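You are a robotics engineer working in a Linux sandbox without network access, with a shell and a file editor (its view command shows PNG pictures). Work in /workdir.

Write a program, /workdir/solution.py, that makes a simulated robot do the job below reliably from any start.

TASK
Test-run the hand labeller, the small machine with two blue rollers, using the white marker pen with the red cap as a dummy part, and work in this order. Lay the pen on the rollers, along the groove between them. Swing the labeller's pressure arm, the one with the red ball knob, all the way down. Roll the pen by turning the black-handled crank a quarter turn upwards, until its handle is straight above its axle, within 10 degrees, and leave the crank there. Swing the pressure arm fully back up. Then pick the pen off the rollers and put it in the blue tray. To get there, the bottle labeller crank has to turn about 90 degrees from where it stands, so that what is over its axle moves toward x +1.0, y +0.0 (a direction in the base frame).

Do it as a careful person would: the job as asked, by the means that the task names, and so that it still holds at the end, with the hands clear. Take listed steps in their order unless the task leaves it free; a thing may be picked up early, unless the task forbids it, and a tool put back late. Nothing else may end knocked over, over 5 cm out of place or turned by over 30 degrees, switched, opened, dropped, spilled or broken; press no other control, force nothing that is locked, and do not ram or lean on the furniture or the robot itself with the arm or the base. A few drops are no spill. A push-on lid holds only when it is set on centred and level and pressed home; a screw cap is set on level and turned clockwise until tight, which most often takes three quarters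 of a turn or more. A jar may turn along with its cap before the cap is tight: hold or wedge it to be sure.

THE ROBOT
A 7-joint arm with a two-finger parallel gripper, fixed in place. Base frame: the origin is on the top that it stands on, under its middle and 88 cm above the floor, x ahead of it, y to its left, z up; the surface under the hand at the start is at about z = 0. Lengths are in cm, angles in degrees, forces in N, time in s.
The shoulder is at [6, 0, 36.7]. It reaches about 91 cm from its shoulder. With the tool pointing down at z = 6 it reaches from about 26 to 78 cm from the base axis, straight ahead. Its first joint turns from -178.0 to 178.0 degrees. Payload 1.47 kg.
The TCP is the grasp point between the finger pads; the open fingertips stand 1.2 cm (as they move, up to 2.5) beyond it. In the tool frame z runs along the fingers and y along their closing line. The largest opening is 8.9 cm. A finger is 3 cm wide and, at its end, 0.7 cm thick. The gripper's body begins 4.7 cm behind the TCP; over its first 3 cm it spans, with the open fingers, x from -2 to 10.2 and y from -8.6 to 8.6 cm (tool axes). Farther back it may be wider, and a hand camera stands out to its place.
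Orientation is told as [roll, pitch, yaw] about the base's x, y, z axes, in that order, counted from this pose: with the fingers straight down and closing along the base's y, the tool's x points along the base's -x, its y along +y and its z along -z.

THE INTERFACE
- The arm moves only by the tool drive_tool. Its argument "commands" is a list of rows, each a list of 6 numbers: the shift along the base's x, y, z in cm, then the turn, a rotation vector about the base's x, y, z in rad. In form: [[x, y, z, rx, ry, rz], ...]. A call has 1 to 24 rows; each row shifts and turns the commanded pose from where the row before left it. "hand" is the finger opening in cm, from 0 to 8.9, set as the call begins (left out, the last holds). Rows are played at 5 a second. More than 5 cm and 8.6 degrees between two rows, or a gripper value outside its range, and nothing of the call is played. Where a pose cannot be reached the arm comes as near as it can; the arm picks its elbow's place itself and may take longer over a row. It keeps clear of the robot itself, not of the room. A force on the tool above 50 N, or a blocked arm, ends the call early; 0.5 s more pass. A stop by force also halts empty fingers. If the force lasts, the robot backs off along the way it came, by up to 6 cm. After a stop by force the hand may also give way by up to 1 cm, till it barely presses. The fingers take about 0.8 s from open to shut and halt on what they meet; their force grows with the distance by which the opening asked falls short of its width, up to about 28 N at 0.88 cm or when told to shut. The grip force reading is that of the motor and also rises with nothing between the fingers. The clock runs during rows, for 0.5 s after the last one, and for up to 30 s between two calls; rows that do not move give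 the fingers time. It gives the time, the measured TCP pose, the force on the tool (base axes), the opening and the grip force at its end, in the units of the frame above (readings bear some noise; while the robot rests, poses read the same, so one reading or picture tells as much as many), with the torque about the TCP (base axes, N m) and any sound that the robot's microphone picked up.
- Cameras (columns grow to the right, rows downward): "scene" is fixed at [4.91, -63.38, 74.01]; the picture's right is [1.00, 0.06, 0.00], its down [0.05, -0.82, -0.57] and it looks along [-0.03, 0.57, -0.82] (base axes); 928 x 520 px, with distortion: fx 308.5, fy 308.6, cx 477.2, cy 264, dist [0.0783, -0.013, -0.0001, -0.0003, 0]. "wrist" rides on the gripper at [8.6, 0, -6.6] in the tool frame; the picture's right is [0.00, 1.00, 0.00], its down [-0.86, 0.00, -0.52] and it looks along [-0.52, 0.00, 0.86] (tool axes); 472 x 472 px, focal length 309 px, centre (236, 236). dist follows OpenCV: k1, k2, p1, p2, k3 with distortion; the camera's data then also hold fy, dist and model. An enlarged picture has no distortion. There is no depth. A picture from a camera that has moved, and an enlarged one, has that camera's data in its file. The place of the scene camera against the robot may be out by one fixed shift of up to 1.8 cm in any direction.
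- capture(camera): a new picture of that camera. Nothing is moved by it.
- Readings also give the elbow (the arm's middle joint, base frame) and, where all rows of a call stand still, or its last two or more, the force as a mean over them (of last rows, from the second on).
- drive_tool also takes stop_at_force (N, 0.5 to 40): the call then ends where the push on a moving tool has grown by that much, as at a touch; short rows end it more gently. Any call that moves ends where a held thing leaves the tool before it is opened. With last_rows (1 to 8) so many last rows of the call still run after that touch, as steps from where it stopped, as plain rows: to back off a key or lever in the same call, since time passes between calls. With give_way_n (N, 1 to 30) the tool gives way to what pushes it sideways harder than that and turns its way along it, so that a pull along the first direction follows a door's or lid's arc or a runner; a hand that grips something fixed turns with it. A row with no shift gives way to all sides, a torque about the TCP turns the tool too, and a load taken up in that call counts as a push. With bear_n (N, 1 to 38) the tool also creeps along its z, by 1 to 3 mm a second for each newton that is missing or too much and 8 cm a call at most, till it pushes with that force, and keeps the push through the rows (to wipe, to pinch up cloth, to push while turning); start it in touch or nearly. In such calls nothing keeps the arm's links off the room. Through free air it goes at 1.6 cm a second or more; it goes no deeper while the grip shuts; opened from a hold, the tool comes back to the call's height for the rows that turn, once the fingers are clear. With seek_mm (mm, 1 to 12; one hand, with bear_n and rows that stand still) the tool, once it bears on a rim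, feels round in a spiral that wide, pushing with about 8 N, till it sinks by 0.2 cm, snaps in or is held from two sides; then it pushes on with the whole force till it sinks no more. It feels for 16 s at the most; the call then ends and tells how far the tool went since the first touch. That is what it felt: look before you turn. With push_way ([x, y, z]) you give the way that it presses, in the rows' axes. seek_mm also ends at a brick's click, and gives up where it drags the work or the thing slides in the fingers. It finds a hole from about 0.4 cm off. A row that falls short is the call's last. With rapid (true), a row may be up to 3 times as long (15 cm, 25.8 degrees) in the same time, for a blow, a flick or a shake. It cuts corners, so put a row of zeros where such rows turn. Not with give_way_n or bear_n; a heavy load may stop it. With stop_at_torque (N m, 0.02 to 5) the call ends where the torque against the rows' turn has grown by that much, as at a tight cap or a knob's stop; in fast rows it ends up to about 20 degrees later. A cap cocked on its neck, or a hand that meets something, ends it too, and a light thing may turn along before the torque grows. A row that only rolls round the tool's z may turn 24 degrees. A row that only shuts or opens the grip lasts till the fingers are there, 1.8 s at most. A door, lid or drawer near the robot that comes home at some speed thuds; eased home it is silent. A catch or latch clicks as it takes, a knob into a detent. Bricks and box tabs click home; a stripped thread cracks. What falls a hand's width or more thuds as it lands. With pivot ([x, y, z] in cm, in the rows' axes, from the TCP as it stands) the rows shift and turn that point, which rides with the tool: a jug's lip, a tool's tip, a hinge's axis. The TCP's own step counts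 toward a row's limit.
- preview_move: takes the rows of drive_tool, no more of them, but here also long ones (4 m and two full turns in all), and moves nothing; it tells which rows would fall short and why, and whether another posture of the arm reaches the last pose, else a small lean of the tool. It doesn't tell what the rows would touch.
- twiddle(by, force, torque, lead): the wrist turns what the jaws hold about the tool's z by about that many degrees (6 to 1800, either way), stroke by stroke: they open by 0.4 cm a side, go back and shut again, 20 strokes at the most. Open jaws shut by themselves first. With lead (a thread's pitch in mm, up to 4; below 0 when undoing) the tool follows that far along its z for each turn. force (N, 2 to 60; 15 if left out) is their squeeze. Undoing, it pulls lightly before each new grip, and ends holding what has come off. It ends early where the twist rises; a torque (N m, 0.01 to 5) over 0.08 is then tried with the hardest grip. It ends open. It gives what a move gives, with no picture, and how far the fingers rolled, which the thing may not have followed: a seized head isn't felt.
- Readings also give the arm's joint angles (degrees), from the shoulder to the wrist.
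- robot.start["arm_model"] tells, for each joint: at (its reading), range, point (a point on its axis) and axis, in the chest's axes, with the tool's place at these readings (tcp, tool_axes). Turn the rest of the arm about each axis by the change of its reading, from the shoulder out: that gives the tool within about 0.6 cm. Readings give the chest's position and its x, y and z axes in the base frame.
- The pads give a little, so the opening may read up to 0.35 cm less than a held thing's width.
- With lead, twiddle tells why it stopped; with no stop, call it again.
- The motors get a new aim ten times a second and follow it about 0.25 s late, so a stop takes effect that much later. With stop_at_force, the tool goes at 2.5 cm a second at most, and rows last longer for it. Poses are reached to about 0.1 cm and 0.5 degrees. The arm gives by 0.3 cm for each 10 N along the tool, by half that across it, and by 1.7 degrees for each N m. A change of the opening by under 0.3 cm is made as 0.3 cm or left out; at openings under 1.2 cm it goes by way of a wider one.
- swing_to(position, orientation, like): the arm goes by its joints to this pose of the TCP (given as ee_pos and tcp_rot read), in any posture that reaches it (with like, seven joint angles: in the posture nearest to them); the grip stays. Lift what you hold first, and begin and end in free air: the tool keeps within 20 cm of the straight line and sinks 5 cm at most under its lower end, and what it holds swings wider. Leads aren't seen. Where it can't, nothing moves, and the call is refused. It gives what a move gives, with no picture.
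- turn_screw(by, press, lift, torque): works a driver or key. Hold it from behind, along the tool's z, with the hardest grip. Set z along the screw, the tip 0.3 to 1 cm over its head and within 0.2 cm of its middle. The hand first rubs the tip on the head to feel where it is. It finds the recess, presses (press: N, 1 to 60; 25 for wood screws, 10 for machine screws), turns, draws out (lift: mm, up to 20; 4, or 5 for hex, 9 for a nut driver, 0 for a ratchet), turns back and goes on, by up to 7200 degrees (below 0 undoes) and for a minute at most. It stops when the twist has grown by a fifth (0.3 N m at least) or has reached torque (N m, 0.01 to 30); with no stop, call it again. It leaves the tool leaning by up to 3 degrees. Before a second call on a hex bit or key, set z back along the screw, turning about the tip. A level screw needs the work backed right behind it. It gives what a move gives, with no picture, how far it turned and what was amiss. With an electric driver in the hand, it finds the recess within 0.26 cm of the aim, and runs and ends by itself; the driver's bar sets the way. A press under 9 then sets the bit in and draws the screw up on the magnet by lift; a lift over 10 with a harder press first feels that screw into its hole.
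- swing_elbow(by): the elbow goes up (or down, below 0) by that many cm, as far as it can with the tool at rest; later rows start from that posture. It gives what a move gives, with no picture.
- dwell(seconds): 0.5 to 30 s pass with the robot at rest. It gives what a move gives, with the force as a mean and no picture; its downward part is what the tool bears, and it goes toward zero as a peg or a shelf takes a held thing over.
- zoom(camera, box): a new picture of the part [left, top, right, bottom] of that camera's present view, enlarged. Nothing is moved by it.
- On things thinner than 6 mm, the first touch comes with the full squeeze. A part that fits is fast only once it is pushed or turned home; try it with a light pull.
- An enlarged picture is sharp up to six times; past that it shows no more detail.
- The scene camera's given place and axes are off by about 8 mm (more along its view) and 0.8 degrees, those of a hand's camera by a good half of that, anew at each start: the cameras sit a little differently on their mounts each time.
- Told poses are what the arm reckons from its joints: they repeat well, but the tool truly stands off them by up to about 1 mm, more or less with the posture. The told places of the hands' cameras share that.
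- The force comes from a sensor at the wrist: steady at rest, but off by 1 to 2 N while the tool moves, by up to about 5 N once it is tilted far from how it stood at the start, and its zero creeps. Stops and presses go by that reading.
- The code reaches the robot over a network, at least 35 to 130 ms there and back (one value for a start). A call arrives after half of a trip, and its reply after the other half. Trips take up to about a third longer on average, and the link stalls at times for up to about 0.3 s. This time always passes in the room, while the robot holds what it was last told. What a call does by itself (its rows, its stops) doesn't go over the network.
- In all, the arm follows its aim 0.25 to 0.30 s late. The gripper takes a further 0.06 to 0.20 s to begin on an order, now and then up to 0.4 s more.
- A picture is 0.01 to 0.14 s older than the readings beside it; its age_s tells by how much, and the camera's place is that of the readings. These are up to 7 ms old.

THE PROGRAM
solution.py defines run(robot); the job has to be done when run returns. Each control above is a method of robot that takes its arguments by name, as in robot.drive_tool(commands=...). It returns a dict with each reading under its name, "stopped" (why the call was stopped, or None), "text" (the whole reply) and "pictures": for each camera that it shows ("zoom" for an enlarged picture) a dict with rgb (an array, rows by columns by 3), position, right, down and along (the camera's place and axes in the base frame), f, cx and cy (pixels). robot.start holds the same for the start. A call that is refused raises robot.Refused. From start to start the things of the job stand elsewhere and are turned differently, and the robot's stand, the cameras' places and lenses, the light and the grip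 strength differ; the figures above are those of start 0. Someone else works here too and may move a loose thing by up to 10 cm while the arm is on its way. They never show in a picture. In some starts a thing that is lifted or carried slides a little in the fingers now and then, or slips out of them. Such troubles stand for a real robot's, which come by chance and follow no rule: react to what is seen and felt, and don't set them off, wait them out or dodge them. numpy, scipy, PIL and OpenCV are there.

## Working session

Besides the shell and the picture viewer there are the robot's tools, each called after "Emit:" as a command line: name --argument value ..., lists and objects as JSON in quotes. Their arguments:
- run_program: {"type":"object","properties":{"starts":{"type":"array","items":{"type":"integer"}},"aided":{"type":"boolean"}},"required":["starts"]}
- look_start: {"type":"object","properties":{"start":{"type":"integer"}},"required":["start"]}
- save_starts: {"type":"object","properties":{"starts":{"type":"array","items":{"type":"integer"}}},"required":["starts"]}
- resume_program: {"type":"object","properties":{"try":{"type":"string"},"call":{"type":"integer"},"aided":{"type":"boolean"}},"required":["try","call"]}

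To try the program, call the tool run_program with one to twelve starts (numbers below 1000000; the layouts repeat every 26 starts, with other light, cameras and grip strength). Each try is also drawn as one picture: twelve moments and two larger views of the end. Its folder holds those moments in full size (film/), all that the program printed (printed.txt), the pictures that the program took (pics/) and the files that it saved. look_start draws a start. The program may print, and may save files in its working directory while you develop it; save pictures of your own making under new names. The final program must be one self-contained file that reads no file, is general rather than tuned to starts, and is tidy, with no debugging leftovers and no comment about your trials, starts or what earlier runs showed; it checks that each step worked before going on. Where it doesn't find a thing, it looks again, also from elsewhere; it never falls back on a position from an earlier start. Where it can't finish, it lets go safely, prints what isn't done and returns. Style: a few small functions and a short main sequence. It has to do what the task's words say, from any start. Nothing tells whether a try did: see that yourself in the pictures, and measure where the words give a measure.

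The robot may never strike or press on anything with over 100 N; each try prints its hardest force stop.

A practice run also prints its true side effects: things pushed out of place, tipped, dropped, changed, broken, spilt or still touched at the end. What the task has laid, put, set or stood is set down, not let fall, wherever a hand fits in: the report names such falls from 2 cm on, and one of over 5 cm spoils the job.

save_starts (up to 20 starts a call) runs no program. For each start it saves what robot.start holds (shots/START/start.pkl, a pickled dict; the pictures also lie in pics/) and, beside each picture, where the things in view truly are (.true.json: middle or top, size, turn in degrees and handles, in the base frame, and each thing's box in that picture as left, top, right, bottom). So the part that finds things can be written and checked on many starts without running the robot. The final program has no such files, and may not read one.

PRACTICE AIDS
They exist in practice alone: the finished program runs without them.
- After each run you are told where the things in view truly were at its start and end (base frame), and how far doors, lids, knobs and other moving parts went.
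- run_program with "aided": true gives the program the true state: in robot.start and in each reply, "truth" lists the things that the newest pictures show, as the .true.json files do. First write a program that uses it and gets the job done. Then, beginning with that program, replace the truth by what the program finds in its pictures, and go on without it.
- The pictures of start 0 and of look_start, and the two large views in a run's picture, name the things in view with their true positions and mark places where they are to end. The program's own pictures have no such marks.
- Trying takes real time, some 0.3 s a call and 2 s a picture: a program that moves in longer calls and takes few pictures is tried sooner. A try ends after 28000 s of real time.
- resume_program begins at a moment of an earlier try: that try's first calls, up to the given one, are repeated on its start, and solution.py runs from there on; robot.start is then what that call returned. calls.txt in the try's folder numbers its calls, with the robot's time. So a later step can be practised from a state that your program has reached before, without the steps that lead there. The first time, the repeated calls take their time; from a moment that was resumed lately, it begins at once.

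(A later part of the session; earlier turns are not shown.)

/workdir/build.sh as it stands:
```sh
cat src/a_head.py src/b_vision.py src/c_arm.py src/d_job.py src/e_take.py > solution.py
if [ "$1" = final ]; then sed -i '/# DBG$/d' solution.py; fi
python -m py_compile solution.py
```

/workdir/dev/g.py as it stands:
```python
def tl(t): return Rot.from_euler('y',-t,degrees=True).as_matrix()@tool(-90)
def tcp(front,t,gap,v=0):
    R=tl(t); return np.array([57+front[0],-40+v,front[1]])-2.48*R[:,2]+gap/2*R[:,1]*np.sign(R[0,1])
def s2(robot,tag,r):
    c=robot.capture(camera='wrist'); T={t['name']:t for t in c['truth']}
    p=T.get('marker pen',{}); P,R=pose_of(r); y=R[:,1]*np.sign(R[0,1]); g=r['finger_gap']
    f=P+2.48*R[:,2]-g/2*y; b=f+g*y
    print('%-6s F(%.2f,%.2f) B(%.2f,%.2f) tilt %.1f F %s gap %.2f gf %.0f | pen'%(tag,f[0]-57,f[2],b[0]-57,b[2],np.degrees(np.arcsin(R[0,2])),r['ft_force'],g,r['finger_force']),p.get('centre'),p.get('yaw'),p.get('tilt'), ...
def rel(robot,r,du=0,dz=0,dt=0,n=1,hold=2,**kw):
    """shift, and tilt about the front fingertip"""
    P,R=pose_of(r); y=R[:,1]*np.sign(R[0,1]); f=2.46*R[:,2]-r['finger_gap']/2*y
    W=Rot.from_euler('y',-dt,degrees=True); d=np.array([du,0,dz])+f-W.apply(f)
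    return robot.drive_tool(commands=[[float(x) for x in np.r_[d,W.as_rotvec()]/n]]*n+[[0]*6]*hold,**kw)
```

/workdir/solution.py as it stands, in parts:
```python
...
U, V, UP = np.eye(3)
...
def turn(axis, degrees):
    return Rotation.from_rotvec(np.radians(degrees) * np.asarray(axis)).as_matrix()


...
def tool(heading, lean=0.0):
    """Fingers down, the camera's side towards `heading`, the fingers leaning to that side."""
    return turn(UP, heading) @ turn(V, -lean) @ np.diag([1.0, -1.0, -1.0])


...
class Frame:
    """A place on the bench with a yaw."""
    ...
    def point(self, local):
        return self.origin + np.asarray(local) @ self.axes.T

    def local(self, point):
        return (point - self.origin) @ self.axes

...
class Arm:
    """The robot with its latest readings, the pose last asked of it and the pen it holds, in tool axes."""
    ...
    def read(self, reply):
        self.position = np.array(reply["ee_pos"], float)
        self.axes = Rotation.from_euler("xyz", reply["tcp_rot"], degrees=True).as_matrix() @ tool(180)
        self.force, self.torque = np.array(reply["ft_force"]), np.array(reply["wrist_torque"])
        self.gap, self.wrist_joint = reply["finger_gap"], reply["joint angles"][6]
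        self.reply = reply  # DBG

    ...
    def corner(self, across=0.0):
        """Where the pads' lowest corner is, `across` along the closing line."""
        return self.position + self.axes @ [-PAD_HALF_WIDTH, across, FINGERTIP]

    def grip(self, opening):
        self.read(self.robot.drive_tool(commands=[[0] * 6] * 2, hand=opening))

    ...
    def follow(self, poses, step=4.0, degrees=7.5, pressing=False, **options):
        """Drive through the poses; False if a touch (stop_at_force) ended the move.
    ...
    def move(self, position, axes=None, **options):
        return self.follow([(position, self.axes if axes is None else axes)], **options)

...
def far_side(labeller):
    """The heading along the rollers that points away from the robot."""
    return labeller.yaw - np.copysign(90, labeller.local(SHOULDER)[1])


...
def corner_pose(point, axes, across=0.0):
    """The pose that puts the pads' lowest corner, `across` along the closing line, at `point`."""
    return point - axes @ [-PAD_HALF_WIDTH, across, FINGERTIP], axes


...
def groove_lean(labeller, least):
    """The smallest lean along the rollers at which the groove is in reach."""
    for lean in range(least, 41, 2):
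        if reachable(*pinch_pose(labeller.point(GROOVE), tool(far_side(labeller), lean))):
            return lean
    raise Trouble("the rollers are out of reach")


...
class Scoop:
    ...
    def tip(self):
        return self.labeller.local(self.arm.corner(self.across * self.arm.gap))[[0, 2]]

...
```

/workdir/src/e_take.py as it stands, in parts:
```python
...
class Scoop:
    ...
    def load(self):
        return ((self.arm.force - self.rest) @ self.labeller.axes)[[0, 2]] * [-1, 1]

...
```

```bash
cd /workdir && echo S8; head -32 runs/041_start8/printed.txt | cut -c1-60,150-260 ; echo S19; head -30 runs/041_start19/printed.txt | sed 's/the force on the tool changed.*got//' | cut -c1-160; echo S2; head -22 runs/041_start2/printed.txt | sed 's/the force on the tool changed.*got//' | cut -c1-160; cat dev/mos.py; ls runs/041_start8/pics | head -30 | tr '\n' ' '
```

```text
S8
labeller scores [0.93]
labeller scores [1.29]
view [27.5, 58.3, -42.6, 53.1, 25.1, 68.4, -134.7] [31.52, 9
fit labeller [81.94  2.37  0.  ] 315.11 [-0.   -0.02  0.01 -
view [40.2, 52.7, -55.3, 74.3, 45.4, 55.4, -59.9] [28.01, 12
fit labeller [82.73  1.91  0.  ] 314.97 [ 0.    0.01  0.26  
view [64.5, 76.7, -80.6, 82.4, 49.1, 50.2, 43.0] [23.09, 23.
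fit labeller [82.73  1.9   0.  ] 315.01 [ 0.03  0.03  0.26  
pen scores []
pen scores [(1.36, 0.87), (1.4, 7.9)]
pen scores [(1.49, 0.8699999999999999)]
fit pen [62.5  13.83  0.87] [ 0.666 -0.746 -0.004] 0.66
plan True 0 0
fit pen [62.53 13.91  0.98] [ 0.663 -0.749  0.006] 0.65
plan True 0 0
fit pen [62.57 13.98  1.01] [ 0.663 -0.748  0.038] 0.94
plan True 0 0
grasp [0.01 0.01 0.07] 1.68 [ 0.  -0.5  1. ]
fit pen [82.66  1.93 10.16] [0.707 0.707 0.035] 0.55
in hand [-0.31  0.02  2.18] [0.939 0.001 0.343]
held [ 1.000e-02 -2.000e-02  1.012e+01] [-0.001  1.     0.03
   stop: stopped in row 9: the force on the tool changed by tool got [82.37  1.65 10.  ] [ 0.3 -0.5  1.1]
touch [0.06 0.02 7.85] 7.16 [ 0.3 -0.5  1.1] [0.05 0.06 0.03
fit pen [82.72  1.94  7.18] [0.711 0.7   0.07 ] 0.62
fit pen [82.24  1.46  7.11] [-0.706 -0.696 -0.135] 0.37
pen scores [(1.05, 0.87), (1.5, 7.9)]
pen scores [(1.04, 0.87), (1.5, 7.8999999999999995)]
fit pen [82.67  1.88  7.18] [0.718 0.695 0.031] 0.63
plan True -4 0
fit pen [82.68  1.81  7.11] [0.708 0.702 0.074] 0.71
plan True -8 0
fit pen [82.65  1.92  7.12] [0.708 0.703 0.069] 0.63
S19
labeller scores [0.69]
labeller scores [0.56, 1.33]
view [-25.4, 16.1, 28.5, 113.7, 4.7, 41.8, 130.4] [18.41, -3.08, 63.6]
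fit labeller [68.18 12.43  0.  ] 44.68 [ 0.02  0.03 -0.01  0.1  -0.11 -0.2  -0.07 -0.07] 0.99
view [-27.4, 16.8, 38.1, 115.6, -18.4, 33.1, 65.2] [18.49, -2.89, 63.48]
fit labeller [68.52 12.04  0.  ] 44.69 [ 0.01  0.05 -0.42  0.11 -0.25 -0.13 -0.26 -0.1 ] 0.99
view [-78.2, 44.7, 76.3, 129.5, -26.2, 17.3, -40.1] [15.37, -19.99, 56.71]
fit labeller [68.56 12.11  0.  ] 44.85 [ 0.03  0.06 -0.56  0.31 -0.37  0.1  -0.1  -0.2 ] 0.98
pen scores [(1.5, 0.87)]
pen scores [(1.5, 0.87)]
fit pen [55.68 -4.2   0.84] [-0.357  0.934  0.005] 0.99
plan False 0 0
fit pen [55.69 -4.12  0.9 ] [-0.357  0.934  0.015] 0.97
plan False 0 0
pen scores [(1.5, 0.87)]
pen scores [(1.5, 0.87)]
fit pen [ 48.85 -10.98   0.88] [-0.502  0.865  0.028] 0.99
plan False 0 0
fit pen [ 48.84 -11.02   0.85] [-0.495  0.868  0.027] 1.0
plan False 0 0
fit pen [ 48.77 -11.03   0.84] [-0.494  0.87   0.003] 0.95
plan False 0 0
   stop: stopped in row 2:  [ 48.61 -10.65   5.91] [0.1 0.  0.2]
pen scores [(1.5, 0.87)]
pen scores [(1.5, 0.87)]
fit pen [ 48.85 -10.98   0.85] [-0.503  0.864  0.024] 0.99
plan False 0 0
fit pen [ 48.84 -11.04   0.95] [-0.498  0.867  0.024] 1.0
plan False 0 0
fit pen [ 48.85 -11.02   0.94] [-0.497  0.868 -0.005] 0.92
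S2
labeller scores [0.99]
labeller scores [1.1]
view [17.6, 20.6, 36.3, 110.0, -2.1, 42.7, 136.6] [18.69, 7.29, 62.61]
fit labeller [39.66 56.39  0.  ] 89.85 [ 0.02  0.03  0.01 -0.28  0.29 -0.02 -0.03 -0.03] 1.0
view [16.4, 23.2, 44.0, 109.9, -26.3, 36.0, 69.7] [19.41, 7.69, 62.11]
fit labeller [40.08 57.01  0.  ] 89.74 [ 0.02  0.05 -0.38  0.13  0.58 -0.03 -0.19  0.  ] 0.99
view [-25.8, 52.8, 75.6, 122.5, -42.4, 22.1, -27.7] [29.89, -5.88, 53.4]
fit labeller [40.1  57.07  0.  ] 89.82 [ 0.03  0.06 -0.44  0.24  0.54  0.1  -0.16 -0.07] 0.99
pen scores [(1.41, 0.8700000000000002)]
pen scores [(1.5, 0.87)]
fit pen [46.31 44.06  1.11] [ 0.898 -0.438  0.033] 0.96
plan False 0 0
fit pen [46.22 44.07  0.81] [ 0.902 -0.431  0.004] 0.78
plan False 0 0
fit pen [46.24 44.1   0.88] [ 0.903 -0.429 -0.018] 0.82
plan False 0 0
grasp [-0.04  0.03 -0.02] 1.69 [-0.1 -0.1  0.2]
   stop: stopped in row 19: the held thing left the tool; the commanded pose is now the measured one [41.75 47.03 13.51] [ 0.2 -0.1  0.2]
pen scores [(1.5, 0.87)]
pen scores [(1.49, 0.87)]
fit pen [42.13 46.02  1.33] [-0.695 -0.718 -0.031] 0.96
plan False 0 0
import sys,glob
from PIL import Image
run=sys.argv[1]; kind=sys.argv[2] if len(sys.argv)>2 else 'wrist'
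fs=sorted(glob.glob(f'/workdir/runs/{run}*/pics/*{kind}.png'))
if len(sys.argv)>3: fs=eval('fs['+sys.argv[3]+']')
sz=int(sys.argv[4]) if len(sys.argv)>4 else 360
n=min(len(fs),max(1,1500//sz)); ims=[Image.open(f) for f in fs]
h=int(sz*ims[0].height/ims[0].width)
W=Image.new('RGB',(sz*n,h*((len(fs)+n-1)//n)))
for i,im in enumerate(ims): W.paste(im.resize((sz,h),Image.LANCZOS),((i%n)*sz,(i//n)*h))
W.save('/workdir/pics/m0.png'); print([f.split('/')[-1][:3] for f in fs])
000_scene.json 000_scene.png 000_wrist.json 000_wrist.png 001_wrist.json 001_wrist.png 002_scene.json 002_scene.png 004_wrist.json 004_wrist.png 007_wrist.json 007_wrist.png 009_wrist.json 009_wrist.png 010_wrist.json 010_wrist.png 011_scene.json 011_scene.png 013_wrist.json 013_wrist.png 016_wrist.json 016_wrist.png 018_wrist.json 018_wrist.png 026_wrist.json 026_wrist.png 032_wrist.json 032_wrist.png 035_wrist.json 035_wrist.png 
```

View /workdir/runs/041_start19/film.png

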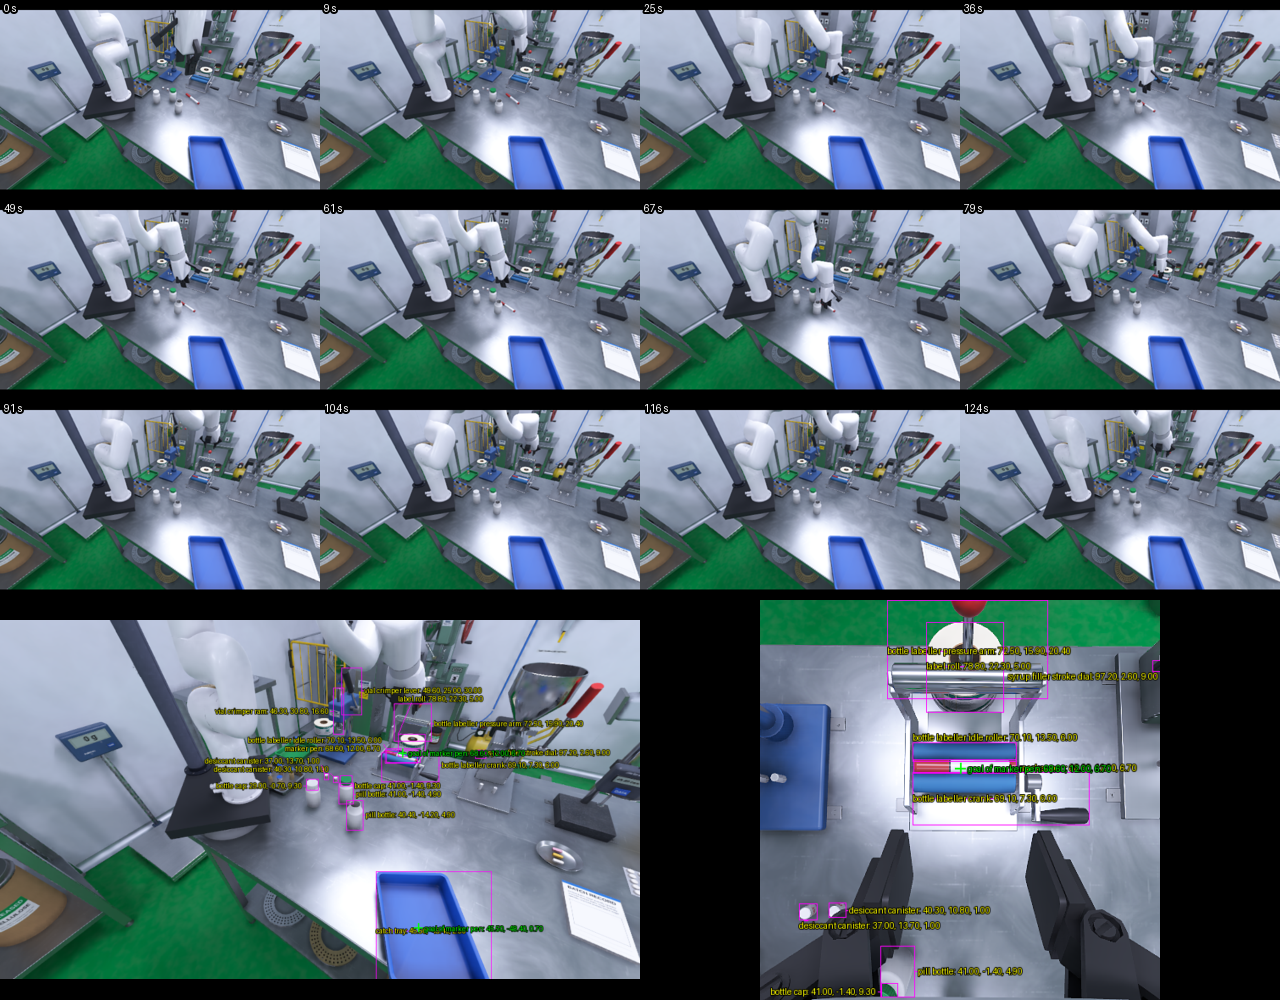

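```bash
cd /workdir && ls runs | tr '\n' ' '; ls runs/030*; ls dev; python - <<'E'
import json,glob
d=json.load(open(glob.glob('shots/1/pics/*scene.true.json')[0]))
for t in (d if isinstance(d,list) else d['things']):
    if 'pen' in str(t)[:60] or 'pill' in str(t)[:60]: print(t)
E
python - <<'E'
from PIL import Image
import glob
fs=['runs/041_start8/pics/026_wrist.png','runs/041_start8/pics/032_wrist.png']+sorted(glob.glob('runs/041_start2/pics/*wrist.png'))[-2:]
W=Image.new('RGB',(472*4,472))
for i,f in enumerate(fs): W.paste(Image.open(f),(472*i,0))
W.save('pics/m0.png')
E
```

```text
002_start1 004_start0 005_start0 006_start0 007_start0 008_start0 009_start0 010_start0 011_start0 012_start0 013_start0 014_start0 015_start0 016_start0 017_start0 018_start0 019_start0 020_start0 021_start0 022_start0 023_start0 024_start0 025_start0 026_start0 027_start0 028_start0 029_start0 030_start0 031_start0 032_start0 033_start0 034_start0 035_start0 036_start0 037_start0 038_start0 039_start0 039_start1 040_start1 041_start19 041_start2 041_start24 041_start8 calls.txt
film
film.png
pics
printed.txt
solution.py
base.py
crop.py
data.py
g.py
geo.py
h.py
m
mos.py
pv.py
t1.py
t2.py
t3.py
t4.py
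t5.py
t6.py
t7.py
t8.py
{'name': 'marker pen', 'centre': [34.3, -43.0, 0.9], 'size': [13.5, 2.0, 1.8], 'yaw': 123.0, 'tilt': 0, 'foot_top_z': [0.0, 1.8], 'box': [430, 238, 473, 302]}
{'name': 'pill bottle', 'centre': [20.0, -39.0, 4.9], 'size': [5.2, 5.2, 9.8], 'yaw': -40.0, 'tilt': 0, 'foot_top_z': [0.0, 9.8], 'box': [354, 218, 392, 260]}
{'name': 'pill bottle', 'centre': [28.0, -30.0, 4.9], 'size': [5.2, 5.2, 9.8], 'yaw': -61.0, 'tilt': 0, 'foot_top_z': [0.0, 9.8], 'box': [405, 179, 437, 217]}
{'name': 'pill bottle', 'centre': [20.0, -21.0, 4.9], 'size': [5.2, 5.2, 9.8], 'yaw': 155.0, 'tilt': 0, 'foot_top_z': [0.0, 9.8], 'box': [365, 133, 400, 174]}
```

View /workdir/pics/m0.png

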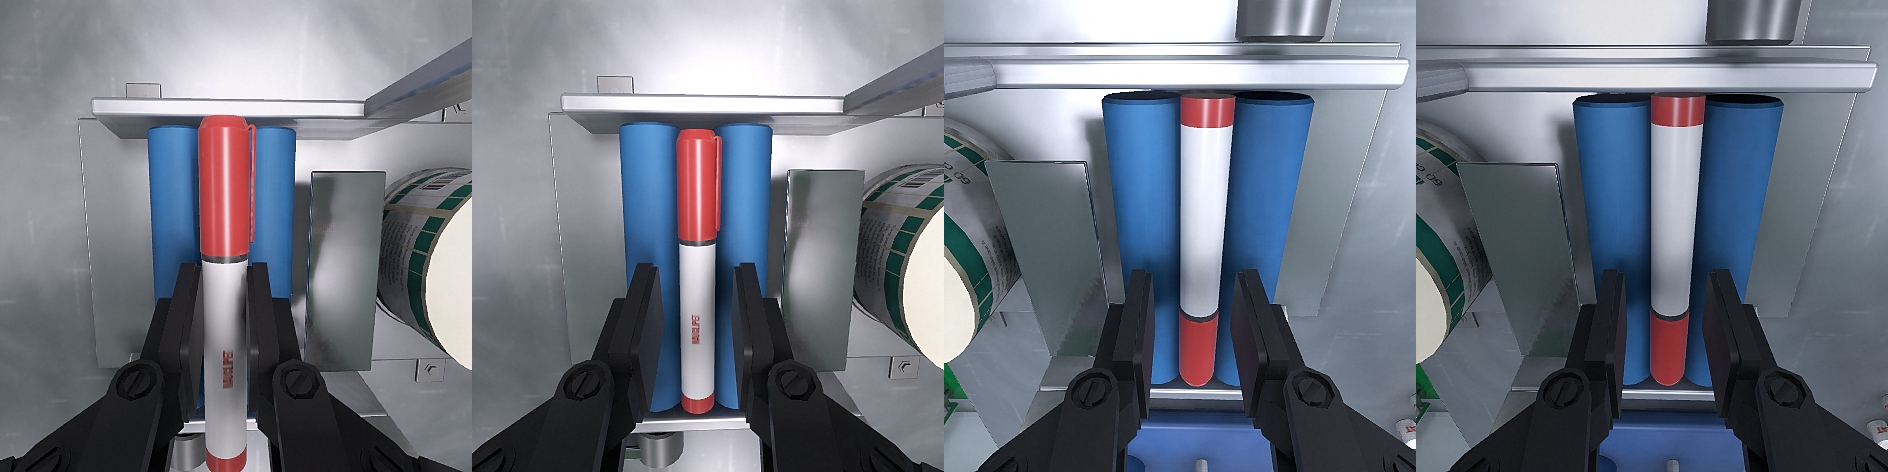

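```bash
cd /workdir && for r in 008 010 012 014 016 018 020 022; do echo "== $r"; awk '/^def run/{f=1} f' runs/${r}_start0/solution.py | tail -n +2 | cut -c1-170 | head -16; done | head -130
```

```text
== 008
    r=robot.dwell(seconds=0.5); robot.start.update(r)
    a=Arm(robot); R=tool(-90)
    a.go([48,-40,13],R); a.go([48,-40,30],R)
    R=tool(0,35); z=R[:,2]
    print(brief(a.go(knob(0)-8*z,R,hand=6)))
    show(robot,'preknob',ALL)
    print(brief(a.go(knob(0)-.4*z,R,step=1.5)))
    print(brief(robot.drive_tool(commands=[[0]*6],hand=0)))
    show(robot,'knob',ALL)
    for d in range(0,80,20):
        print(d+20,brief(path(a,[knob(d+k)-.4*z for k in(4,8,12,16,20)])))
    print(brief(path(a,[knob(d)-.4*z for d in range(81,93)],stop_at_force=10)))
    show(robot,'down',ALL)
    print(brief(robot.drive_tool(commands=[[0]*6],hand=6)))
    print(brief(a.go(a.p-8*z,R)))
    show(robot,'off',ALL)
== 010
    r=robot.dwell(seconds=0.5); robot.start.update(r)
    a=Arm(robot); R=tool(-90)
    a.go([57,-32,12.5],R); robot.zoom(camera='wrist',box=[176,100,296,220]); robot.zoom(camera='scene',box=[660,320,800,400])
    for v,zc,g0 in ((4.3,10.0,1.3),(4.3,9.75,1.3),(4.3,9.5,1.3),(3.6,9.75,1.3)):
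        print('--',v,zc,g0)
        a.go([56.95,-40+v,10.6],R,hand=g0); robot.drive_tool(commands=[[0]*6]*2)
        print(short(a.go([56.95,-40+v,zc],R,step=.15)))
        print(short(robot.drive_tool(commands=[[0]*6]*4,hand=0)))
        r=a.go([56.95,-40+v,11.5],R,step=.3); print(short(r))
        show(robot,'up'); robot.zoom(camera='scene',box=[660,320,800,400])
        r=robot.dwell(seconds=15); print(short(r)); show(robot,'later')
        if r['finger_gap']>.2:
            a.go([56.95,-40+v,10.15],R,step=.3)
        robot.drive_tool(commands=[[0]*6]*2,hand=1.3); a.go([57.0,-40+v,10.6],R)
        show(robot,'back')
== 012
    r=robot.dwell(seconds=0.5); robot.start.update(r)
    a=Arm(robot); R=tool(-90)
    for u,v,zc,g0 in ((56.7,4.3,8.4,1.85),(56.55,4.3,7.8,1.85),(56.55,0,7.8,1.8)):
        print('--',u,v,zc,g0)
        r=robot.dwell(seconds=.5); a.p=pose_of(r)[0]
        a.go([56.95,-40+v,10.6],R,hand=g0); robot.drive_tool(commands=[[0]*6]*2)
        print(short(a.go([56.95,-40+v,9.6],R,step=.2)))
        a.go([u,-40+v,zc],R,step=.15); r=robot.dwell(seconds=.6); print(brief(r))
        print(brief(robot.drive_tool(commands=[[0]*6]*4,hand=0)))
        print(short(a.go([56.95,-40+v,9.7],R,step=.2)))
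        r=a.go([56.95,-40+v,10.8],R,step=.3); print(short(r))
        r=robot.dwell(seconds=4); print(short(r))
        show(robot,'up',ALL)
        if r['finger_gap']>.2:
            a.go([56.95,-40+v,9.8 if r['finger_gap']>1 else 10.2],R,step=.3)
        robot.drive_tool(commands=[[0]*6]*2,hand=2.1); a.go([57.0,-40+v,10.6],R)
== 014
    r=robot.dwell(seconds=0.5); robot.start.update(r)
    a=Arm(robot); c=np.array([40.22,-47.12,0])
    a.go([40.2,-47.1,20]); a.go(a.p,tool(-102)); a.go(a.p,tool(-12))
    for lean in (20,30,42):
        R=tool(-12,lean); p=c-(2.3*R[:,2]-1.3*R[:,0]); p[2]=0
        r=robot.dwell(seconds=.5); a.p,a.R=pose_of(r)
        a.go(p+[0,0,5],R,hand=2.6)
        r=a.go(p+[0,0,2.0],R,step=.15,stop_at_force=3); r=robot.dwell(seconds=.5); print('LEAN',lean,'table',short(r)); z0=r['ee_pos'][2]
        for dz in (.9,1.05,1.13,1.21,1.29,1.37):
            r=robot.dwell(seconds=.5); a.p=pose_of(r)[0]; z=z0+dz
            a.go(p+[0,0,z],R,hand=2.6); r=robot.drive_tool(commands=[[0]*6]*2)
            r=robot.drive_tool(commands=[[0,0,z-r['ee_pos'][2],0,0,0],[0]*6])
            q=robot.drive_tool(commands=[[0]*6]*4,hand=0)
            print('--',round(r['ee_pos'][2]-z0,2),short(q))
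            if q['finger_gap']<1.2: 
                robot.drive_tool(commands=[[0]*6]*2,hand=2.6); break
== 016
    r=robot.dwell(seconds=0.5); robot.start.update(r)
    a=Arm(robot); R=tool(-90)
    a.go([57.1,-40,10.6],R,hand=2.0)
    st(robot,'above',a.last)
    st(robot,'pre',a.go([57.1,-40,9.2],R,step=.3))
    for i in range(8):
        st(robot,'push%d'%i,a.go(a.p+[.15,0,0],R))
    st(robot,'unload',a.go([a.last['ee_pos'][0],-40,9.95],R))
    st(robot,'close',robot.drive_tool(commands=[[0]*6]*2,hand=0))
    st(robot,'lift',a.go([56.5,-40,12],R,step=.5))
== 018
    r=robot.dwell(seconds=0.5); robot.start.update(r)
    a=Arm(robot); R=Rot.from_euler('y',-3.5,degrees=True).as_matrix()@tool(-90)
    a.go([57.25,-40,10.6],R,hand=2.6)
    st(robot,'pre',a.go([57.25,-40,9.4],R,step=.3))
    for i in range(7):
        st(robot,'push%d'%i,a.go(a.p+[.2,0,0],R))
    st(robot,'unload',a.go([a.p[0]-.3,-40,9.7],R))
    st(robot,'unload',a.go([a.p[0]-.2,-40,10.0],R))
    st(robot,'close',robot.drive_tool(commands=[[0]*6]*2,hand=0))
    st(robot,'lift',a.go([56.5,-40,12],R,step=.5))
== 020
    r=robot.dwell(seconds=0.5); robot.start.update(r)
    a=Arm(robot); R=tool(-90)
    a.go([48,-40,13],R); a.go([48,-50,20],R)
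    h=np.array([0,-1.,0]); z=np.array([.34,0,-.94]); R=np.stack([h,np.cross(z,h),z],1)
    a.go(crank(88)-8*z,R,hand=4.5)
    a.go(crank(88)-1.0*z,R,step=2)
    robot.drive_tool(commands=[[0]*6]*2,hand=2.55)
    for d in range(88,190,8):
        path(a,[crank(d+k)-1.0*z for k in np.arange(1,8.1,1)])
        c=robot.capture(camera='wrist'); c2=robot.capture(camera='scene'); T={t['name']:t for t in c['truth']+c2['truth']}
        p=T.get('marker pen',{})
        print(a.last['ft_force'],p.get('centre'),p.get('tilt'),p.get('foot_top_z'),p.get('yaw'),'crank',T['bottle labeller crank']['now'],'idle',T.get('bottle labeller id
== 022
    r=robot.dwell(seconds=0.5); s2(robot,'start',r)
    for i in range(7):
        r=rel(robot,r,du=.1,dz=.08,dt=1.0); s2(robot,'up%d'%i,r)
    r=rel(robot,r,hand=0); s2(robot,'close',r)
    r=rel(robot,r,du=-.8,dz=1.2,n=3); s2(robot,'lift',r)
```

```bash
cd /workdir && for r in 009 011 013 015 016 017 018 019; do echo "== $r"; [ $r != 016 -a $r != 018 ] && awk '/^def run/{f=1} f' runs/${r}_start0/solution.py | tail -n +3 | cut -c1-150 | head -9; grep -v "^  *{\|truth" runs/${r}_start0/printed.txt | tail -7 | cut -c1-190; done | head -120
```

```text
== 009
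    a=Arm(robot); R=tool(-90)
    for v,zc,g0,g1 in ((0,9.0,1.95,0),(0,8.7,1.95,1.4),(4.5,9.0,2.1,0),(4.5,9.5,2.1,1.4),(-4.5,9.0,1.95,0)):
        print('--',v,zc,g0,g1)
        a.go([57.0,-40+v,10.4],R,hand=g0); robot.drive_tool(commands=[[0]*6]*2)
        print(brief(a.go([57.0,-40+v,zc],R,step=.2)))
        print(brief(robot.drive_tool(commands=[[0]*6]*4,hand=g1)))
        print(brief(a.go([57.0,-40+v,9.7],R,step=.2)))
        r=a.go([57.0,-40+v,11],R,step=.3); print(brief(r))
        show(robot,'up')
up [{'centre': [57.0, -40.1, 6.9], 'yaw': 90.0, 'tilt': 73, 'foot_top_z': [5.5, 8.3]}]
-- -4.5 9.0 1.95 0
t 139.7 p [57.22, -44.53, 9.52] rot [-0.6, 0.1, 90.1] F [-1.1, 2.6, 7.8] T [0.08, -0.15, 0.03] gap 2.04 gf 0.3 stop 
t 141.6 p [57.05, -44.81, 9.82] rot [-0.3, 0.3, 90.1] F [-3.7, 0.5, 12.3] T [0.19, 0.09, 0.03] gap 0.00 gf 23.1 stop 
t 143.0 p [57.05, -44.73, 9.85] rot [-0.2, 0.4, 90.1] F [-0.1, -1.1, 3.7] T [-0.05, 0.0, 0.0] gap 0.00 gf 22.1 stop 
t 144.0 p [57.0, -44.47, 10.31] rot [-0.1, 0.2, 90.1] F [-0.7, 0.6, -0.3] T [-0.1, -0.11, -0.01] gap 0.00 gf 20.2 stop stopped in row 3: the held thi
up [{'centre': [57.0, -40.1, 6.9], 'yaw': 90.0, 'tilt': 72, 'foot_top_z': [5.5, 8.3]}]
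== 011
    a=Arm(robot); R=a.R; c=a.p.copy()
    robot.drive_tool(commands=[[0]*6]*2,hand=2.3)
    print('table',short(a.go([c[0],c[1],2.0],R,step=.1,stop_at_force=3)))
    for z,g in ((3.45,0),(3.55,0),(3.62,0),(3.7,0),(3.78,0),(3.62,1.2),(3.7,1.2),(3.78,1.2)):
        r=robot.dwell(seconds=.5); a.p=pose_of(r)[0]
        a.go([c[0],c[1],z],R,hand=2.3); r=robot.drive_tool(commands=[[0]*6]*2)
        print('--',z,g,r['ee_pos'][2],short(robot.drive_tool(commands=[[0]*6]*4,hand=g)))
        r=a.go([c[0],c[1],z+.8],R,step=.2); print(short(r))
        r=robot.dwell(seconds=4); print(short(r))
p [40.13, -47.18, 4.56] F [-0.4, 0.1, 0.2] gap 1.22 gf 0 
-- 3.7 1.2 3.66 p [40.31, -47.28, 3.99] F [0.4, -1.6, 4.3] gap 1.19 gf 1 
p [40.23, -47.09, 4.5] F [0.5, -0.3, 0.2] gap 1.19 gf 0 
p [40.24, -47.1, 4.5] F [0.3, -0.2, 0.1] gap 1.19 gf 0 
-- 3.78 1.2 3.77 p [40.23, -47.13, 3.82] F [-0.3, -0.6, 1.7] gap 1.19 gf 0 
p [40.22, -47.06, 4.55] F [-0.5, 0.2, 0.4] gap 1.19 gf 0 
p [40.23, -47.07, 4.54] F [-0.2, -0.1, 0.1] gap 1.19 gf 0 
== 013
    a=Arm(robot); c=np.array([40.22,-47.12,0]); h=np.array([np.cos(np.radians(-12)),np.sin(np.radians(-12)),0])
    for lean in (15,30,45):
        R=tool(168,lean); p=c-(2.3*R[:,2]-1.3*R[:,0]); p[2]=0
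        r=robot.dwell(seconds=.5); a.p,a.R=pose_of(r)
        a.go(p+[0,0,5],R,hand=2.3)
        r=a.go(p+[0,0,1.5],R,step=.15,stop_at_force=3); r=robot.dwell(seconds=.5); print('LEAN',lean,'table',short(r)); z0=r['ee_pos'][2]
        for dz in (.86,1.05,1.15,1.25,1.35):
            r=robot.dwell(seconds=.5); a.p=pose_of(r)[0]; z=z0+dz
            a.go(p+[0,0,z],R,hand=2.3); r=robot.drive_tool(commands=[[0]*6]*2)
joint angles: [-41.1, 88.5, -17.4, 23.0, -4.5, 102.5, 145.2]
elbow: [27.1, -20.49, 32.41]
out of reach, approached as far as the arm can: row 1 (row 1: the arm is stretched; short by 1.2 cm and 5.0 degrees)
joints allow a turn about the tool's z of: [30.0, -320.0]
chest position: [-0.01, -0.0, 36.69]
chest axes: [[1.0, 0.0, 0.0], [0.0, 1.0, 0.0], [0.0, 0.0, 1.0]]
-- 0.0 p [40.27, -46.69, 4.47] F [-0.1, -0.1, 4.3] gap 0.00 gf 22 
== 015
    a=Arm(robot); R=tool(90)
    a.go([46,-40,14],R); a.go([46,-40,12],R); a.go([56.9,-40,12],R,step=2)
    a.go([56.9,-39.95,9.75],R,step=.4); show(robot,'held')
    robot.drive_tool(commands=[[0]*6]*3,hand=2.4)
    a.go([56.9,-40,11.5],R); show(robot,'laid')
    a.go([46,-40,13],R); a.go([46,-45,18],tool(180)); 
    h=np.array([0,-1.,0]); z=np.array([.64,0,-.77]); R=np.stack([h,np.cross(z,h),z],1)
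    a.go(crank(0)-12*z,R,hand=4.5)
    a.go(crank(0)-1.0*z,R,step=2)
crank [{'centre': [45.8, -41.3, 1.0], 'yaw': -86.0, 'tilt': 54, 'foot_top_z': [-0.4, 2.4]}, {'centre': [54.1, -43.8, 6.4], 'now': 113.6}, {'centre': [59.1, -40.0, 6.0], 'now': 0.0}]
crank [{'centre': [45.8, -41.3, 1.0], 'yaw': -86.0, 'tilt': 54, 'foot_top_z': [-0.4, 2.4]}, {'centre': [54.2, -43.8, 6.5], 'now': 125.0}, {'centre': [59.1, -40.0, 6.0], 'now': 0.0}]
crank [{'centre': [45.8, -41.3, 1.0], 'yaw': -86.0, 'tilt': 54, 'foot_top_z': [-0.4, 2.4]}, {'centre': [54.3, -43.8, 6.7], 'now': 136.7}, {'centre': [59.1, -40.0, 6.0], 'now': 0.0}]
crank [{'centre': [45.8, -41.3, 1.0], 'yaw': -86.0, 'tilt': 54, 'foot_top_z': [-0.4, 2.4]}, {'centre': [54.4, -43.8, 6.8], 'now': 147.5}, {'centre': [59.1, -40.0, 6.0], 'now': 0.0}]
crank [{'centre': [45.8, -41.3, 1.0], 'yaw': -86.0, 'tilt': 54, 'foot_top_z': [-0.4, 2.4]}, {'centre': [54.6, -43.8, 6.8], 'now': 158.0}, {'centre': [59.1, -40.0, 6.0], 'now': 0.0}]
crank [{'centre': [45.8, -41.3, 1.0], 'yaw': -86.0, 'tilt': 54, 'foot_top_z': [-0.4, 2.4]}, {'centre': [54.7, -43.8, 6.9], 'now': 167.7}, {'centre': [59.1, -40.0, 6.0], 'now': 0.0}]
crank [{'centre': [45.8, -41.3, 1.0], 'yaw': -86.0, 'tilt': 54, 'foot_top_z': [-0.4, 2.4]}, {'centre': [54.9, -43.8, 6.9], 'now': 177.6}, {'centre': [59.1, -40.0, 6.0], 'now': 0.0}]
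== 016
push4 p [57.4, -40.07, 9.48] F [-12.1, 4.4, 10.1] gap 2.31 gf 6  | pen [57.0, -40.1, 6.9] 90.0 97 crank 178.1 arm -0.0 idle -59.3
push5 p [57.42, -40.09, 9.48] F [-14.1, 4.9, 10.0] gap 2.31 gf 6  | pen [57.0, -40.2, 6.9] 90.0 96 crank 178.1 arm -0.0 idle -59.6
push6 p [57.41, -40.13, 9.53] F [-20.3, 7.2, 12.6] gap 2.28 gf 8  | pen [57.0, -40.2, 6.9] 90.0 95 crank 178.1 arm -0.0 idle -59.5
push7 p [57.41, -40.15, 9.52] F [-21.6, 6.9, 12.7] gap 2.28 gf 8  | pen [57.0, -40.2, 6.8] 90.0 94 crank 178.1 arm -0.0 idle -59.7
unload p [57.45, -39.97, 10.01] F [-0.5, 0.0, -0.1] gap 2.01 gf 0  | pen [56.9, -40.1, 7.0] 90.0 94 crank 177.5 arm -0.0 idle -83.3
close p [57.49, -39.95, 10.05] F [0.9, 0.6, 1.5] gap 0.00 gf 23  | pen [57.0, -40.1, 7.0] 90.0 85 crank 177.5 arm -0.0 idle -79.5
lift p [56.55, -40.0, 12.03] F [-0.3, -0.3, 0.0] gap 0.00 gf 23  | pen [56.9, -40.1, 7.0] 90.0 90 crank 177.5 arm -0.0 idle -82.9
== 017
    a=Arm(robot); R=Rot.from_euler('y',-2.5,degrees=True).as_matrix()@tool(-90)
    a.go([57.4,-40,10.6],R,hand=3.0)
    st(robot,'above',a.last)
    st(robot,'pre',a.go([57.4,-40,9.4],R,step=.3))
    for i in range(4):
        st(robot,'push%d'%i,a.go(a.p+[.2,0,0],R)); print(a.last['tcp_rot'])
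    for g in (3.35,3.7,4.05):
        st(robot,'open',a.go(a.p+[.1,0,0],R,hand=g))
    st(robot,'unload',a.go([a.last['ee_pos'][0],-40,10.0],R))
[-2.0, 0.0, 89.6]
open p [57.93, -40.16, 9.53] F [-10.6, 3.5, 6.6] gap 3.43 gf 5  | pen [57.0, -40.1, 7.0] 90.0 121 crank 178.1 arm -0.0 idle -98.0
open p [58.07, -40.16, 9.49] F [-9.2, 2.4, 4.5] gap 3.81 gf 2  | pen [57.0, -40.2, 7.0] 90.0 122 crank 178.1 arm -0.0 idle -96.9
open p [58.14, -40.16, 9.45] F [-10.1, 2.4, 4.9] gap 4.15 gf 1  | pen [57.0, -40.2, 7.0] 90.0 122 crank 178.1 arm -0.0 idle -97.1
unload p [58.03, -40.1, 9.91] F [-2.4, -1.3, -1.5] gap 4.11 gf 0  | pen [56.9, -40.1, 6.9] 90.0 128 crank 177.9 arm -0.0 idle -112.5
close p [58.08, -40.21, 10.15] F [-5.0, -0.4, 1.1] gap 0.00 gf 16  | pen [56.9, -40.2, 6.9] 90.0 112 crank 177.9 arm -0.0 idle -103.0
lift p [56.55, -40.01, 12.01] F [-0.1, 0.2, -0.1] gap 0.00 gf 16  | pen [56.9, -40.2, 6.9] 90.0 112 crank 177.9 arm -0.0 idle -103.0
== 018
push4 p [57.64, -40.13, 9.7] F [-15.0, 5.1, 9.9] gap 2.72 gf 7  [0.18, 0.4, 0.1] [-2.2, -0.2] | pen [57.0, -40.2, 6.8] 90.0 87 crank 178.1 arm -0.0 idle -64.4
push5 p [57.81, -40.17, 9.69] F [-14.6, 3.4, 9.5] gap 2.86 gf 8  [0.25, 0.46, 0.13] [-2.3, 0.0] | pen [57.0, -40.2, 6.8] 90.0 84 crank 178.1 arm -0.0 idle -63.1
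push6 p [57.87, -40.21, 9.68] F [-17.3, 4.9, 10.8] gap 2.89 gf 9  [0.23, 0.55, 0.17] [-2.0, -0.1] | pen [57.0, -40.3, 6.8] 90.0 82 crank 178.1 arm -0.0 idle -61.3
unload p [57.88, -40.23, 9.89] F [-10.7, 1.1, 6.7] gap 2.75 gf 6  [0.18, 0.36, 0.15] [-2.6, 0.1] | pen [57.0, -40.3, 6.9] 90.0 72 crank 178.0 arm -0.0 idle -58.5
unload p [58.09, -40.16, 10.16] F [-2.8, -0.7, 3.8] gap 2.58 gf 2  [0.0, 0.16, 0.05] [-3.4, 0.4] | pen [57.0, -40.3, 6.9] 90.0 66 crank 178.0 arm -0.0 idle -59.3
close p [58.18, -40.01, 10.0] F [-1.8, 0.6, -0.8] gap 0.00 gf 20  [-0.05, -0.15, 0.02] [-3.8, 0.3] | pen [57.0, -40.3, 6.9] 90.0 72 crank 178.0 arm -0.0 idle -62.9
lift p [56.53, -40.04, 12.02] F [-0.2, 0.0, -0.1] gap 0.00 gf 21  [0.01, -0.04, 0.0] [-3.7, 0.2] | pen [57.0, -40.3, 6.9] 90.0 72 crank 178.0 arm -0.0 idle -62.9
== 019
    a=Arm(robot)
    a.go(tcp((-1.0,8.1),2.0,3),tl(2.0),hand=3.0)
    st(robot,'pre',a.go(tcp((-1.0,6.75),2.0,3),step=.3))
    for i in range(1,5):
        st(robot,'push%d'%i,a.go(tcp((-1.0+.2*i,6.75),2.0,3)))
    for t,u,z in ((5,-.2,6.85),(8,-.15,7.0),(11,-.1,7.15)):
        st(robot,'tilt%d'%t,a.go(tcp((u,z),t,3),tl(t)))
    st(robot,'back',a.go(tcp((-.5,7.15),11,3),tl(11)))
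    st(robot,'close',robot.drive_tool(commands=[[0]*6]*2,hand=0))
push4 p [57.85, -40.12, 9.57] F [-9.8, 3.6, 8.1] gap 3.20 gf 7  [0.2, 0.25, 0.05] [-1.7, -0.1] | pen [57.0, -40.2, 7.1] 89.0 120 crank 178.1 arm -0.0 idle -98.9
tilt5 p [57.68, -40.13, 9.6] F [-8.3, 2.1, 5.8] gap 3.13 gf 4  [0.09, 0.27, 0.07] [-4.1, 0.2] | pen [57.0, -40.2, 7.0] 89.0 122 crank 178.1 arm -0.0 idle -99.5
tilt8 p [57.58, -40.16, 9.71] F [-8.5, 2.0, 4.0] gap 3.09 gf 4  [0.02, 0.2, 0.08] [-7.2, -0.1] | pen [57.0, -40.2, 7.1] 89.0 121 crank 178.1 arm -0.0 idle -100.3
tilt11 p [57.54, -40.18, 9.96] F [-7.5, 0.7, 3.6] gap 3.09 gf 4  [0.05, 0.26, 0.08] [-9.9, 0.0] | pen [57.1, -40.2, 7.2] 89.0 117 crank 178.1 arm -0.0 idle -105.0
back p [57.42, -40.17, 9.94] F [-3.2, 0.0, 1.3] gap 2.99 gf 2  [0.01, 0.04, 0.05] [-10.6, 0.0] | pen [57.1, -40.2, 7.2] 89.0 117 crank 178.1 arm -0.0 idle -102.8
close p [57.6, -39.96, 9.97] F [0.4, -0.6, 1.6] gap 0.00 gf 23  the held thing left th [0.03, -0.06, 0.0] [-11.0, 0.1] | pen [57.1, -40.4, 6.9] 90.0 13 crank 177.7 arm -0.0 idle -13.2
lift p [56.61, -39.95, 12.13] F [0.2, 0.2, -0.1] gap 0.00 gf 23  [-0.03, 0.02, 0.0] [-11.1, 0.2] | pen [57.1, -40.4, 6.9] 90.0 2 crank 177.7 arm -0.0 idle -18.8
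```

```bash
cd /workdir && for r in 041_start2 041_start24 040_start1; do echo $r; grep -n capture runs/$r/calls.txt | tail -9 | cut -d: -f2 | tr '\n' ';'; echo; grep "fit labeller" runs/$r/printed.txt | tail -1; done; grep -o "idle [-0-9.]*" runs/03[2-6]_start0/printed.txt | awk -F: '{a[$1]=$2} END{for(k in a) print k,a[k]}'; grep -n "def st" -A8 dev/g.py dev/h.py | head -30
```

```text
041_start2
84 134.8 s capture;88 140.8 s capture;98 157.9 s capture;100 159.8 s capture;101 159.9 s capture;104 167.3 s capture;110 178.7 s capture;122 196.1 s capture;133 212.4 s capture;
fit labeller [40.1  57.07  0.  ] 89.82 [ 0.03  0.06 -0.44  0.24  0.54  0.1  -0.16 -0.07] 0.99
041_start24
53 93.0 s capture;57 100.6 s capture;67 118.2 s capture;69 120.0 s capture;70 120.2 s capture;73 127.0 s capture;78 137.9 s capture;90 160.8 s capture;91 161.0 s capture;
fit labeller [57.   59.86  0.  ] 0.48 [ 0.04  0.03 -0.78  0.34  0.65 -0.05 -0.08 -0.29] 0.95
040_start1
53 89.8 s capture;57 96.0 s capture;71 118.2 s capture;73 120.2 s capture;74 120.4 s capture;77 127.8 s capture;83 139.1 s capture;100 166.4 s capture;101 166.7 s capture;
fit labeller [ 57.03 -40.05   0.  ] -0.25 [-0.01  0.02 -0.3  -0.59  0.22  0.09 -0.1   0.19] 0.83
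```

```bash
cd /workdir && cat > dev/x.py <<'E'

KNOWN = {2: ((40.1, 57.07, 89.82), (-.44, .24, .54, .1, -.16, -.07)), 24: ((57., 59.86, .48), (-.78, .34, .65, -.05, -.08, -.29)),
         1: ((57.03, -40.05, -.25), (-.3, -.59, .22, .09, -.1, .19))}
class X:
    def __init__(s, robot, start, v=0.0):
        s.robot = robot; s.arm = Arm(robot); s.arm.read(robot.dwell(seconds=.5)); s.arm.aim = s.arm.position, s.arm.axes
        s.L = Frame(*KNOWN[start][0]); s.arm.mount = np.array(KNOWN[start][1])
        s.lean = groove_lean(s.L, 0); s.up = tool(far_side(s.L), s.lean)
        s.across = -np.sign(s.up[:, 1] @ s.L.axes[:, 0]) / 2
        s.v0 = -s.up[:, 0] @ s.L.axes[:, 1] * (1.5 if s.lean == 0 else 0.5); s.v = v
        s.rest = s.arm.force; s.gap = 3.0; s.du = s.dz = 0
    def pose(s, u, z, t, gap):
        return corner_pose(s.L.point([u + s.du, s.v0 + s.v, z + s.dz]), turn(s.L.axes[:, 1], -t) @ s.up, s.across * gap)
    def go(s, u, z, t, gap=None, step=.15, tag='', pressing=True, quiet=False, hand=None):
        o = {}
        if gap is not None and gap != s.gap: o['hand'] = gap; s.gap = gap
        if hand is not None: o['hand'] = hand
        s.arm.follow([s.pose(u, z, t, s.gap)], step=step, degrees=1.5, pressing=pressing, **o)
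        if not quiet: s.st('%s(%.2f,%.2f,%g,%.1f)' % (tag, u, z, t, s.gap))
    def st(s, tag):
        a = s.arm; tip = s.L.local(a.corner(s.across * a.gap))[[0, 2]]; F = ((a.force - s.rest) @ s.L.axes)[[0, 2]] * [-1, 1]
        T = {t['name']: t for t in s.robot.capture(camera='wrist').get('truth', [])}
        p = T.get('marker pen'); pp = ''
        if p: pp = '%s roll %s' % (s.L.local(np.array(p['centre'])).round(1), p['tilt'])
        print(tag, 'tip', tip.round(2), 'F', F.round(0), 'gap', a.gap, '|', pp, 'idle', T.get('bottle labeller idle roller', {}).get('now'), 'cr', T.get('bottle labeller crank', {}).get('now'))
E
cat > mkx.sh <<'E'
sh build.sh; cat dev/x.py >> solution.py; cat >> solution.py; python -m py_compile solution.py
E
sh mkx.sh <<'E'
def run(robot):
    x = X(robot, 2)
    x.go(-.95, 8.0, 2, 2.2); x.rest = x.arm.force
    x.go(-.95, 7.05, 2)
    x.go(-.6, 7.05, 2); x.go(-.3, 7.05, 2)
    x.go(-.2, 7.05, 2, 2.6); x.go(-.1, 7.05, 2, 3.0)
    x.go(-.05, 7.3, 6)
    x.go(.15, 7.35, 7)
    x.arm.grip(0); x.st('closed')
    x.arm.move(x.arm.position + 2.5 * UP, step=.7); x.st('lifted')
E
```

```text
(no output)
```

Emit:
resume_program --try "041_start2" --call 110 --aided true

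```text
start 2: the program ran to its end; ended at 194 s after 21 calls; force stops 0; side effects: labeller arm is still touched; picture: runs/042_start2/film.png
truly, at the start (base frame, cm): marker pen middle [46.1, 43.9, 0.9], turned -25.0 degrees; bottle labeller rollers top [40.0, 57.0, 6.7], turned 0.0 degrees; bottle labeller pressure arm middle [40.0, 64.2, 20.6], turned to -0.0 degrees (shut 0.0, open 85.0); bottle labeller crank middle [43.8, 54.0, 6.0], turned to 90.0 degrees (shut 0.0, open 360.0); catch tray middle [85.0, -3.4, 2.5], turned -22.0 degrees; vial crimper lever middle [17.4, 52.8, 30.0], turned to -0.0 degrees (shut 0.0, open 70.0); vial crimper ram middle [11.0, 54.5, 16.6], slid to -0.0 (shut 0.0, open 4.5); bottle cap middle [21.0, 20.0, 9.3], turned -115.0 degrees; bottle cap middle [30.0, 28.0, 9.3], turned 29.0 degrees; uncrimped vial middle [4.8, 27.3, 3.2], turned -69.0 degrees; desiccant canister middle [16.5, 35.8, 1.0], turned -17.0 degrees; desiccant canister middle [20.9, 36.1, 1.0], turned -72.0 degrees; uncrimped vial middle [-0.9, 27.3, 3.2], turned -138.0 degrees; pill bottle middle [21.0, 20.0, 4.9], turned -115.0 degrees; uncrimped vial middle [4.6, 20.7, 3.2], turned -76.0 degrees; pill bottle middle [30.0, 28.0, 4.9], turned 29.0 degrees
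truly, at the end (base frame, cm): marker pen middle [40.3, 57.0, 6.7], turned -180.0 degrees; bottle labeller rollers top [40.0, 57.0, 6.7], turned 0.0 degrees; bottle labeller pressure arm middle [40.0, 64.2, 20.6], turned to -0.0 degrees (shut 0.0, open 85.0); bottle labeller crank middle [43.8, 54.9, 6.9], turned to 179.4 degrees (shut 0.0, open 360.0); catch tray middle [85.0, -3.4, 2.5], turned -22.0 degrees; bottle labeller idle roller middle [40.0, 59.1, 6.0], turned to -55.1 degrees (shut 0.0, open 360.0); label roll middle [40.0, 71.5, 5.0], turned -126.0 degrees; desiccant canister middle [25.4, 36.0, 1.0], turned 106.0 degrees; vial crimper lever middle [17.4, 52.8, 30.0], turned to -0.0 degrees (shut 0.0, open 70.0); vial crimper ram middle [11.0, 54.5, 16.6], slid to -0.0 (shut 0.0, open 4.5); syrup filler stroke dial middle [66.9, 70.5, 9.0], turned to 90.0 degrees (shut 0.0, open 180.0); desiccant canister middle [20.9, 36.1, 1.0], turned -72.0 degrees; bottle cap middle [30.0, 28.0, 9.3], turned 29.0 degrees; pill bottle middle [30.0, 28.0, 4.9], turned 29.0 degrees; pill bottle middle [39.0, 20.0, 4.9], turned 50.0 degrees; bottle cap middle [21.0, 20.0, 9.3], turned -115.0 degrees
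truly, parts that move: bottle labeller pressure arm turns from 0 (shut) to 85 (open) degrees: -0 at the start, -0 to 85 on the way, -0 at the end; bottle labeller crank turns from 0 (shut) to 360 (open) degrees: 90 at the start, 90 to 182.1 on the way, 179.4 at the end; vial crimper lever turns from 0 (shut) to 70 (open) degrees: -0 at the start, -0 to -0 on the way, -0 at the end; vial crimper ram slides from 0 (shut) to 45 (open) mm: -0 at the start, -0 to -0 on the way, -0 at the end; bottle labeller idle roller turns from 0 (shut) to 360 (open) degrees: 0 at the start, -66.2 to 1.2 on the way, -55.1 at the end; syrup filler stroke dial turns from 0 (shut) to 180 (open) degrees: 90 at the start, 90 to 90 on the way, 90 at the end; syrup filler lever turns from 0 (shut) to 60 (open) degrees: -0 at the start, -0 to -0 on the way, -0 at the end
(-0.95,8.00,2,2.2) tip [-0.95  7.98] F [-0.  0.] gap 2.16 | [0.  0.  6.7] roll 73 idle -64.1 cr 182.1
(-0.95,7.05,2,2.2) tip [-0.83  7.36] F [2. 6.] gap 2.16 | [0.  0.  6.7] roll 72 idle -65.5 cr 182.1
(-0.60,7.05,2,2.2) tip [-0.63  7.27] F [6. 7.] gap 2.23 | [0.  0.  6.6] roll 75 idle -64.2 cr 182.0
(-0.30,7.05,2,2.2) tip [-0.62  7.25] F [9. 8.] gap 2.3 | [0.  0.  6.6] roll 76 idle -63.2 cr 182.0
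(-0.20,7.05,2,2.6) tip [-0.68  7.24] F [9. 7.] gap 2.81 | [ 0.  -0.1  6.6] roll 74 idle -66.2 cr 182.0
(-0.10,7.05,2,3.0) tip [-0.69  7.22] F [14.  9.] gap 2.92 | [ 0.  -0.1  6.6] roll 75 idle -65.4 cr 182.0
(-0.05,7.30,6,3.0) tip [-0.56  7.25] F [12.  6.] gap 2.84 | [ 0.  -0.1  6.6] roll 76 idle -64.7 cr 182.0
(0.15,7.35,7,3.0) tip [-0.55  7.31] F [13.  6.] gap 2.88 | [ 0.  -0.2  6.6] roll 80 idle -63.0 cr 181.9
closed tip [1.66 7.43] F [0. 0.] gap 0.0 | [-0.1 -0.2  6.7] roll 109 idle -54.9 cr 179.4
lifted tip [1.61 9.76] F [ 2. -2.] gap 0.0 | [-0.1 -0.2  6.7] roll 109 idle -55.1 cr 179.4
```

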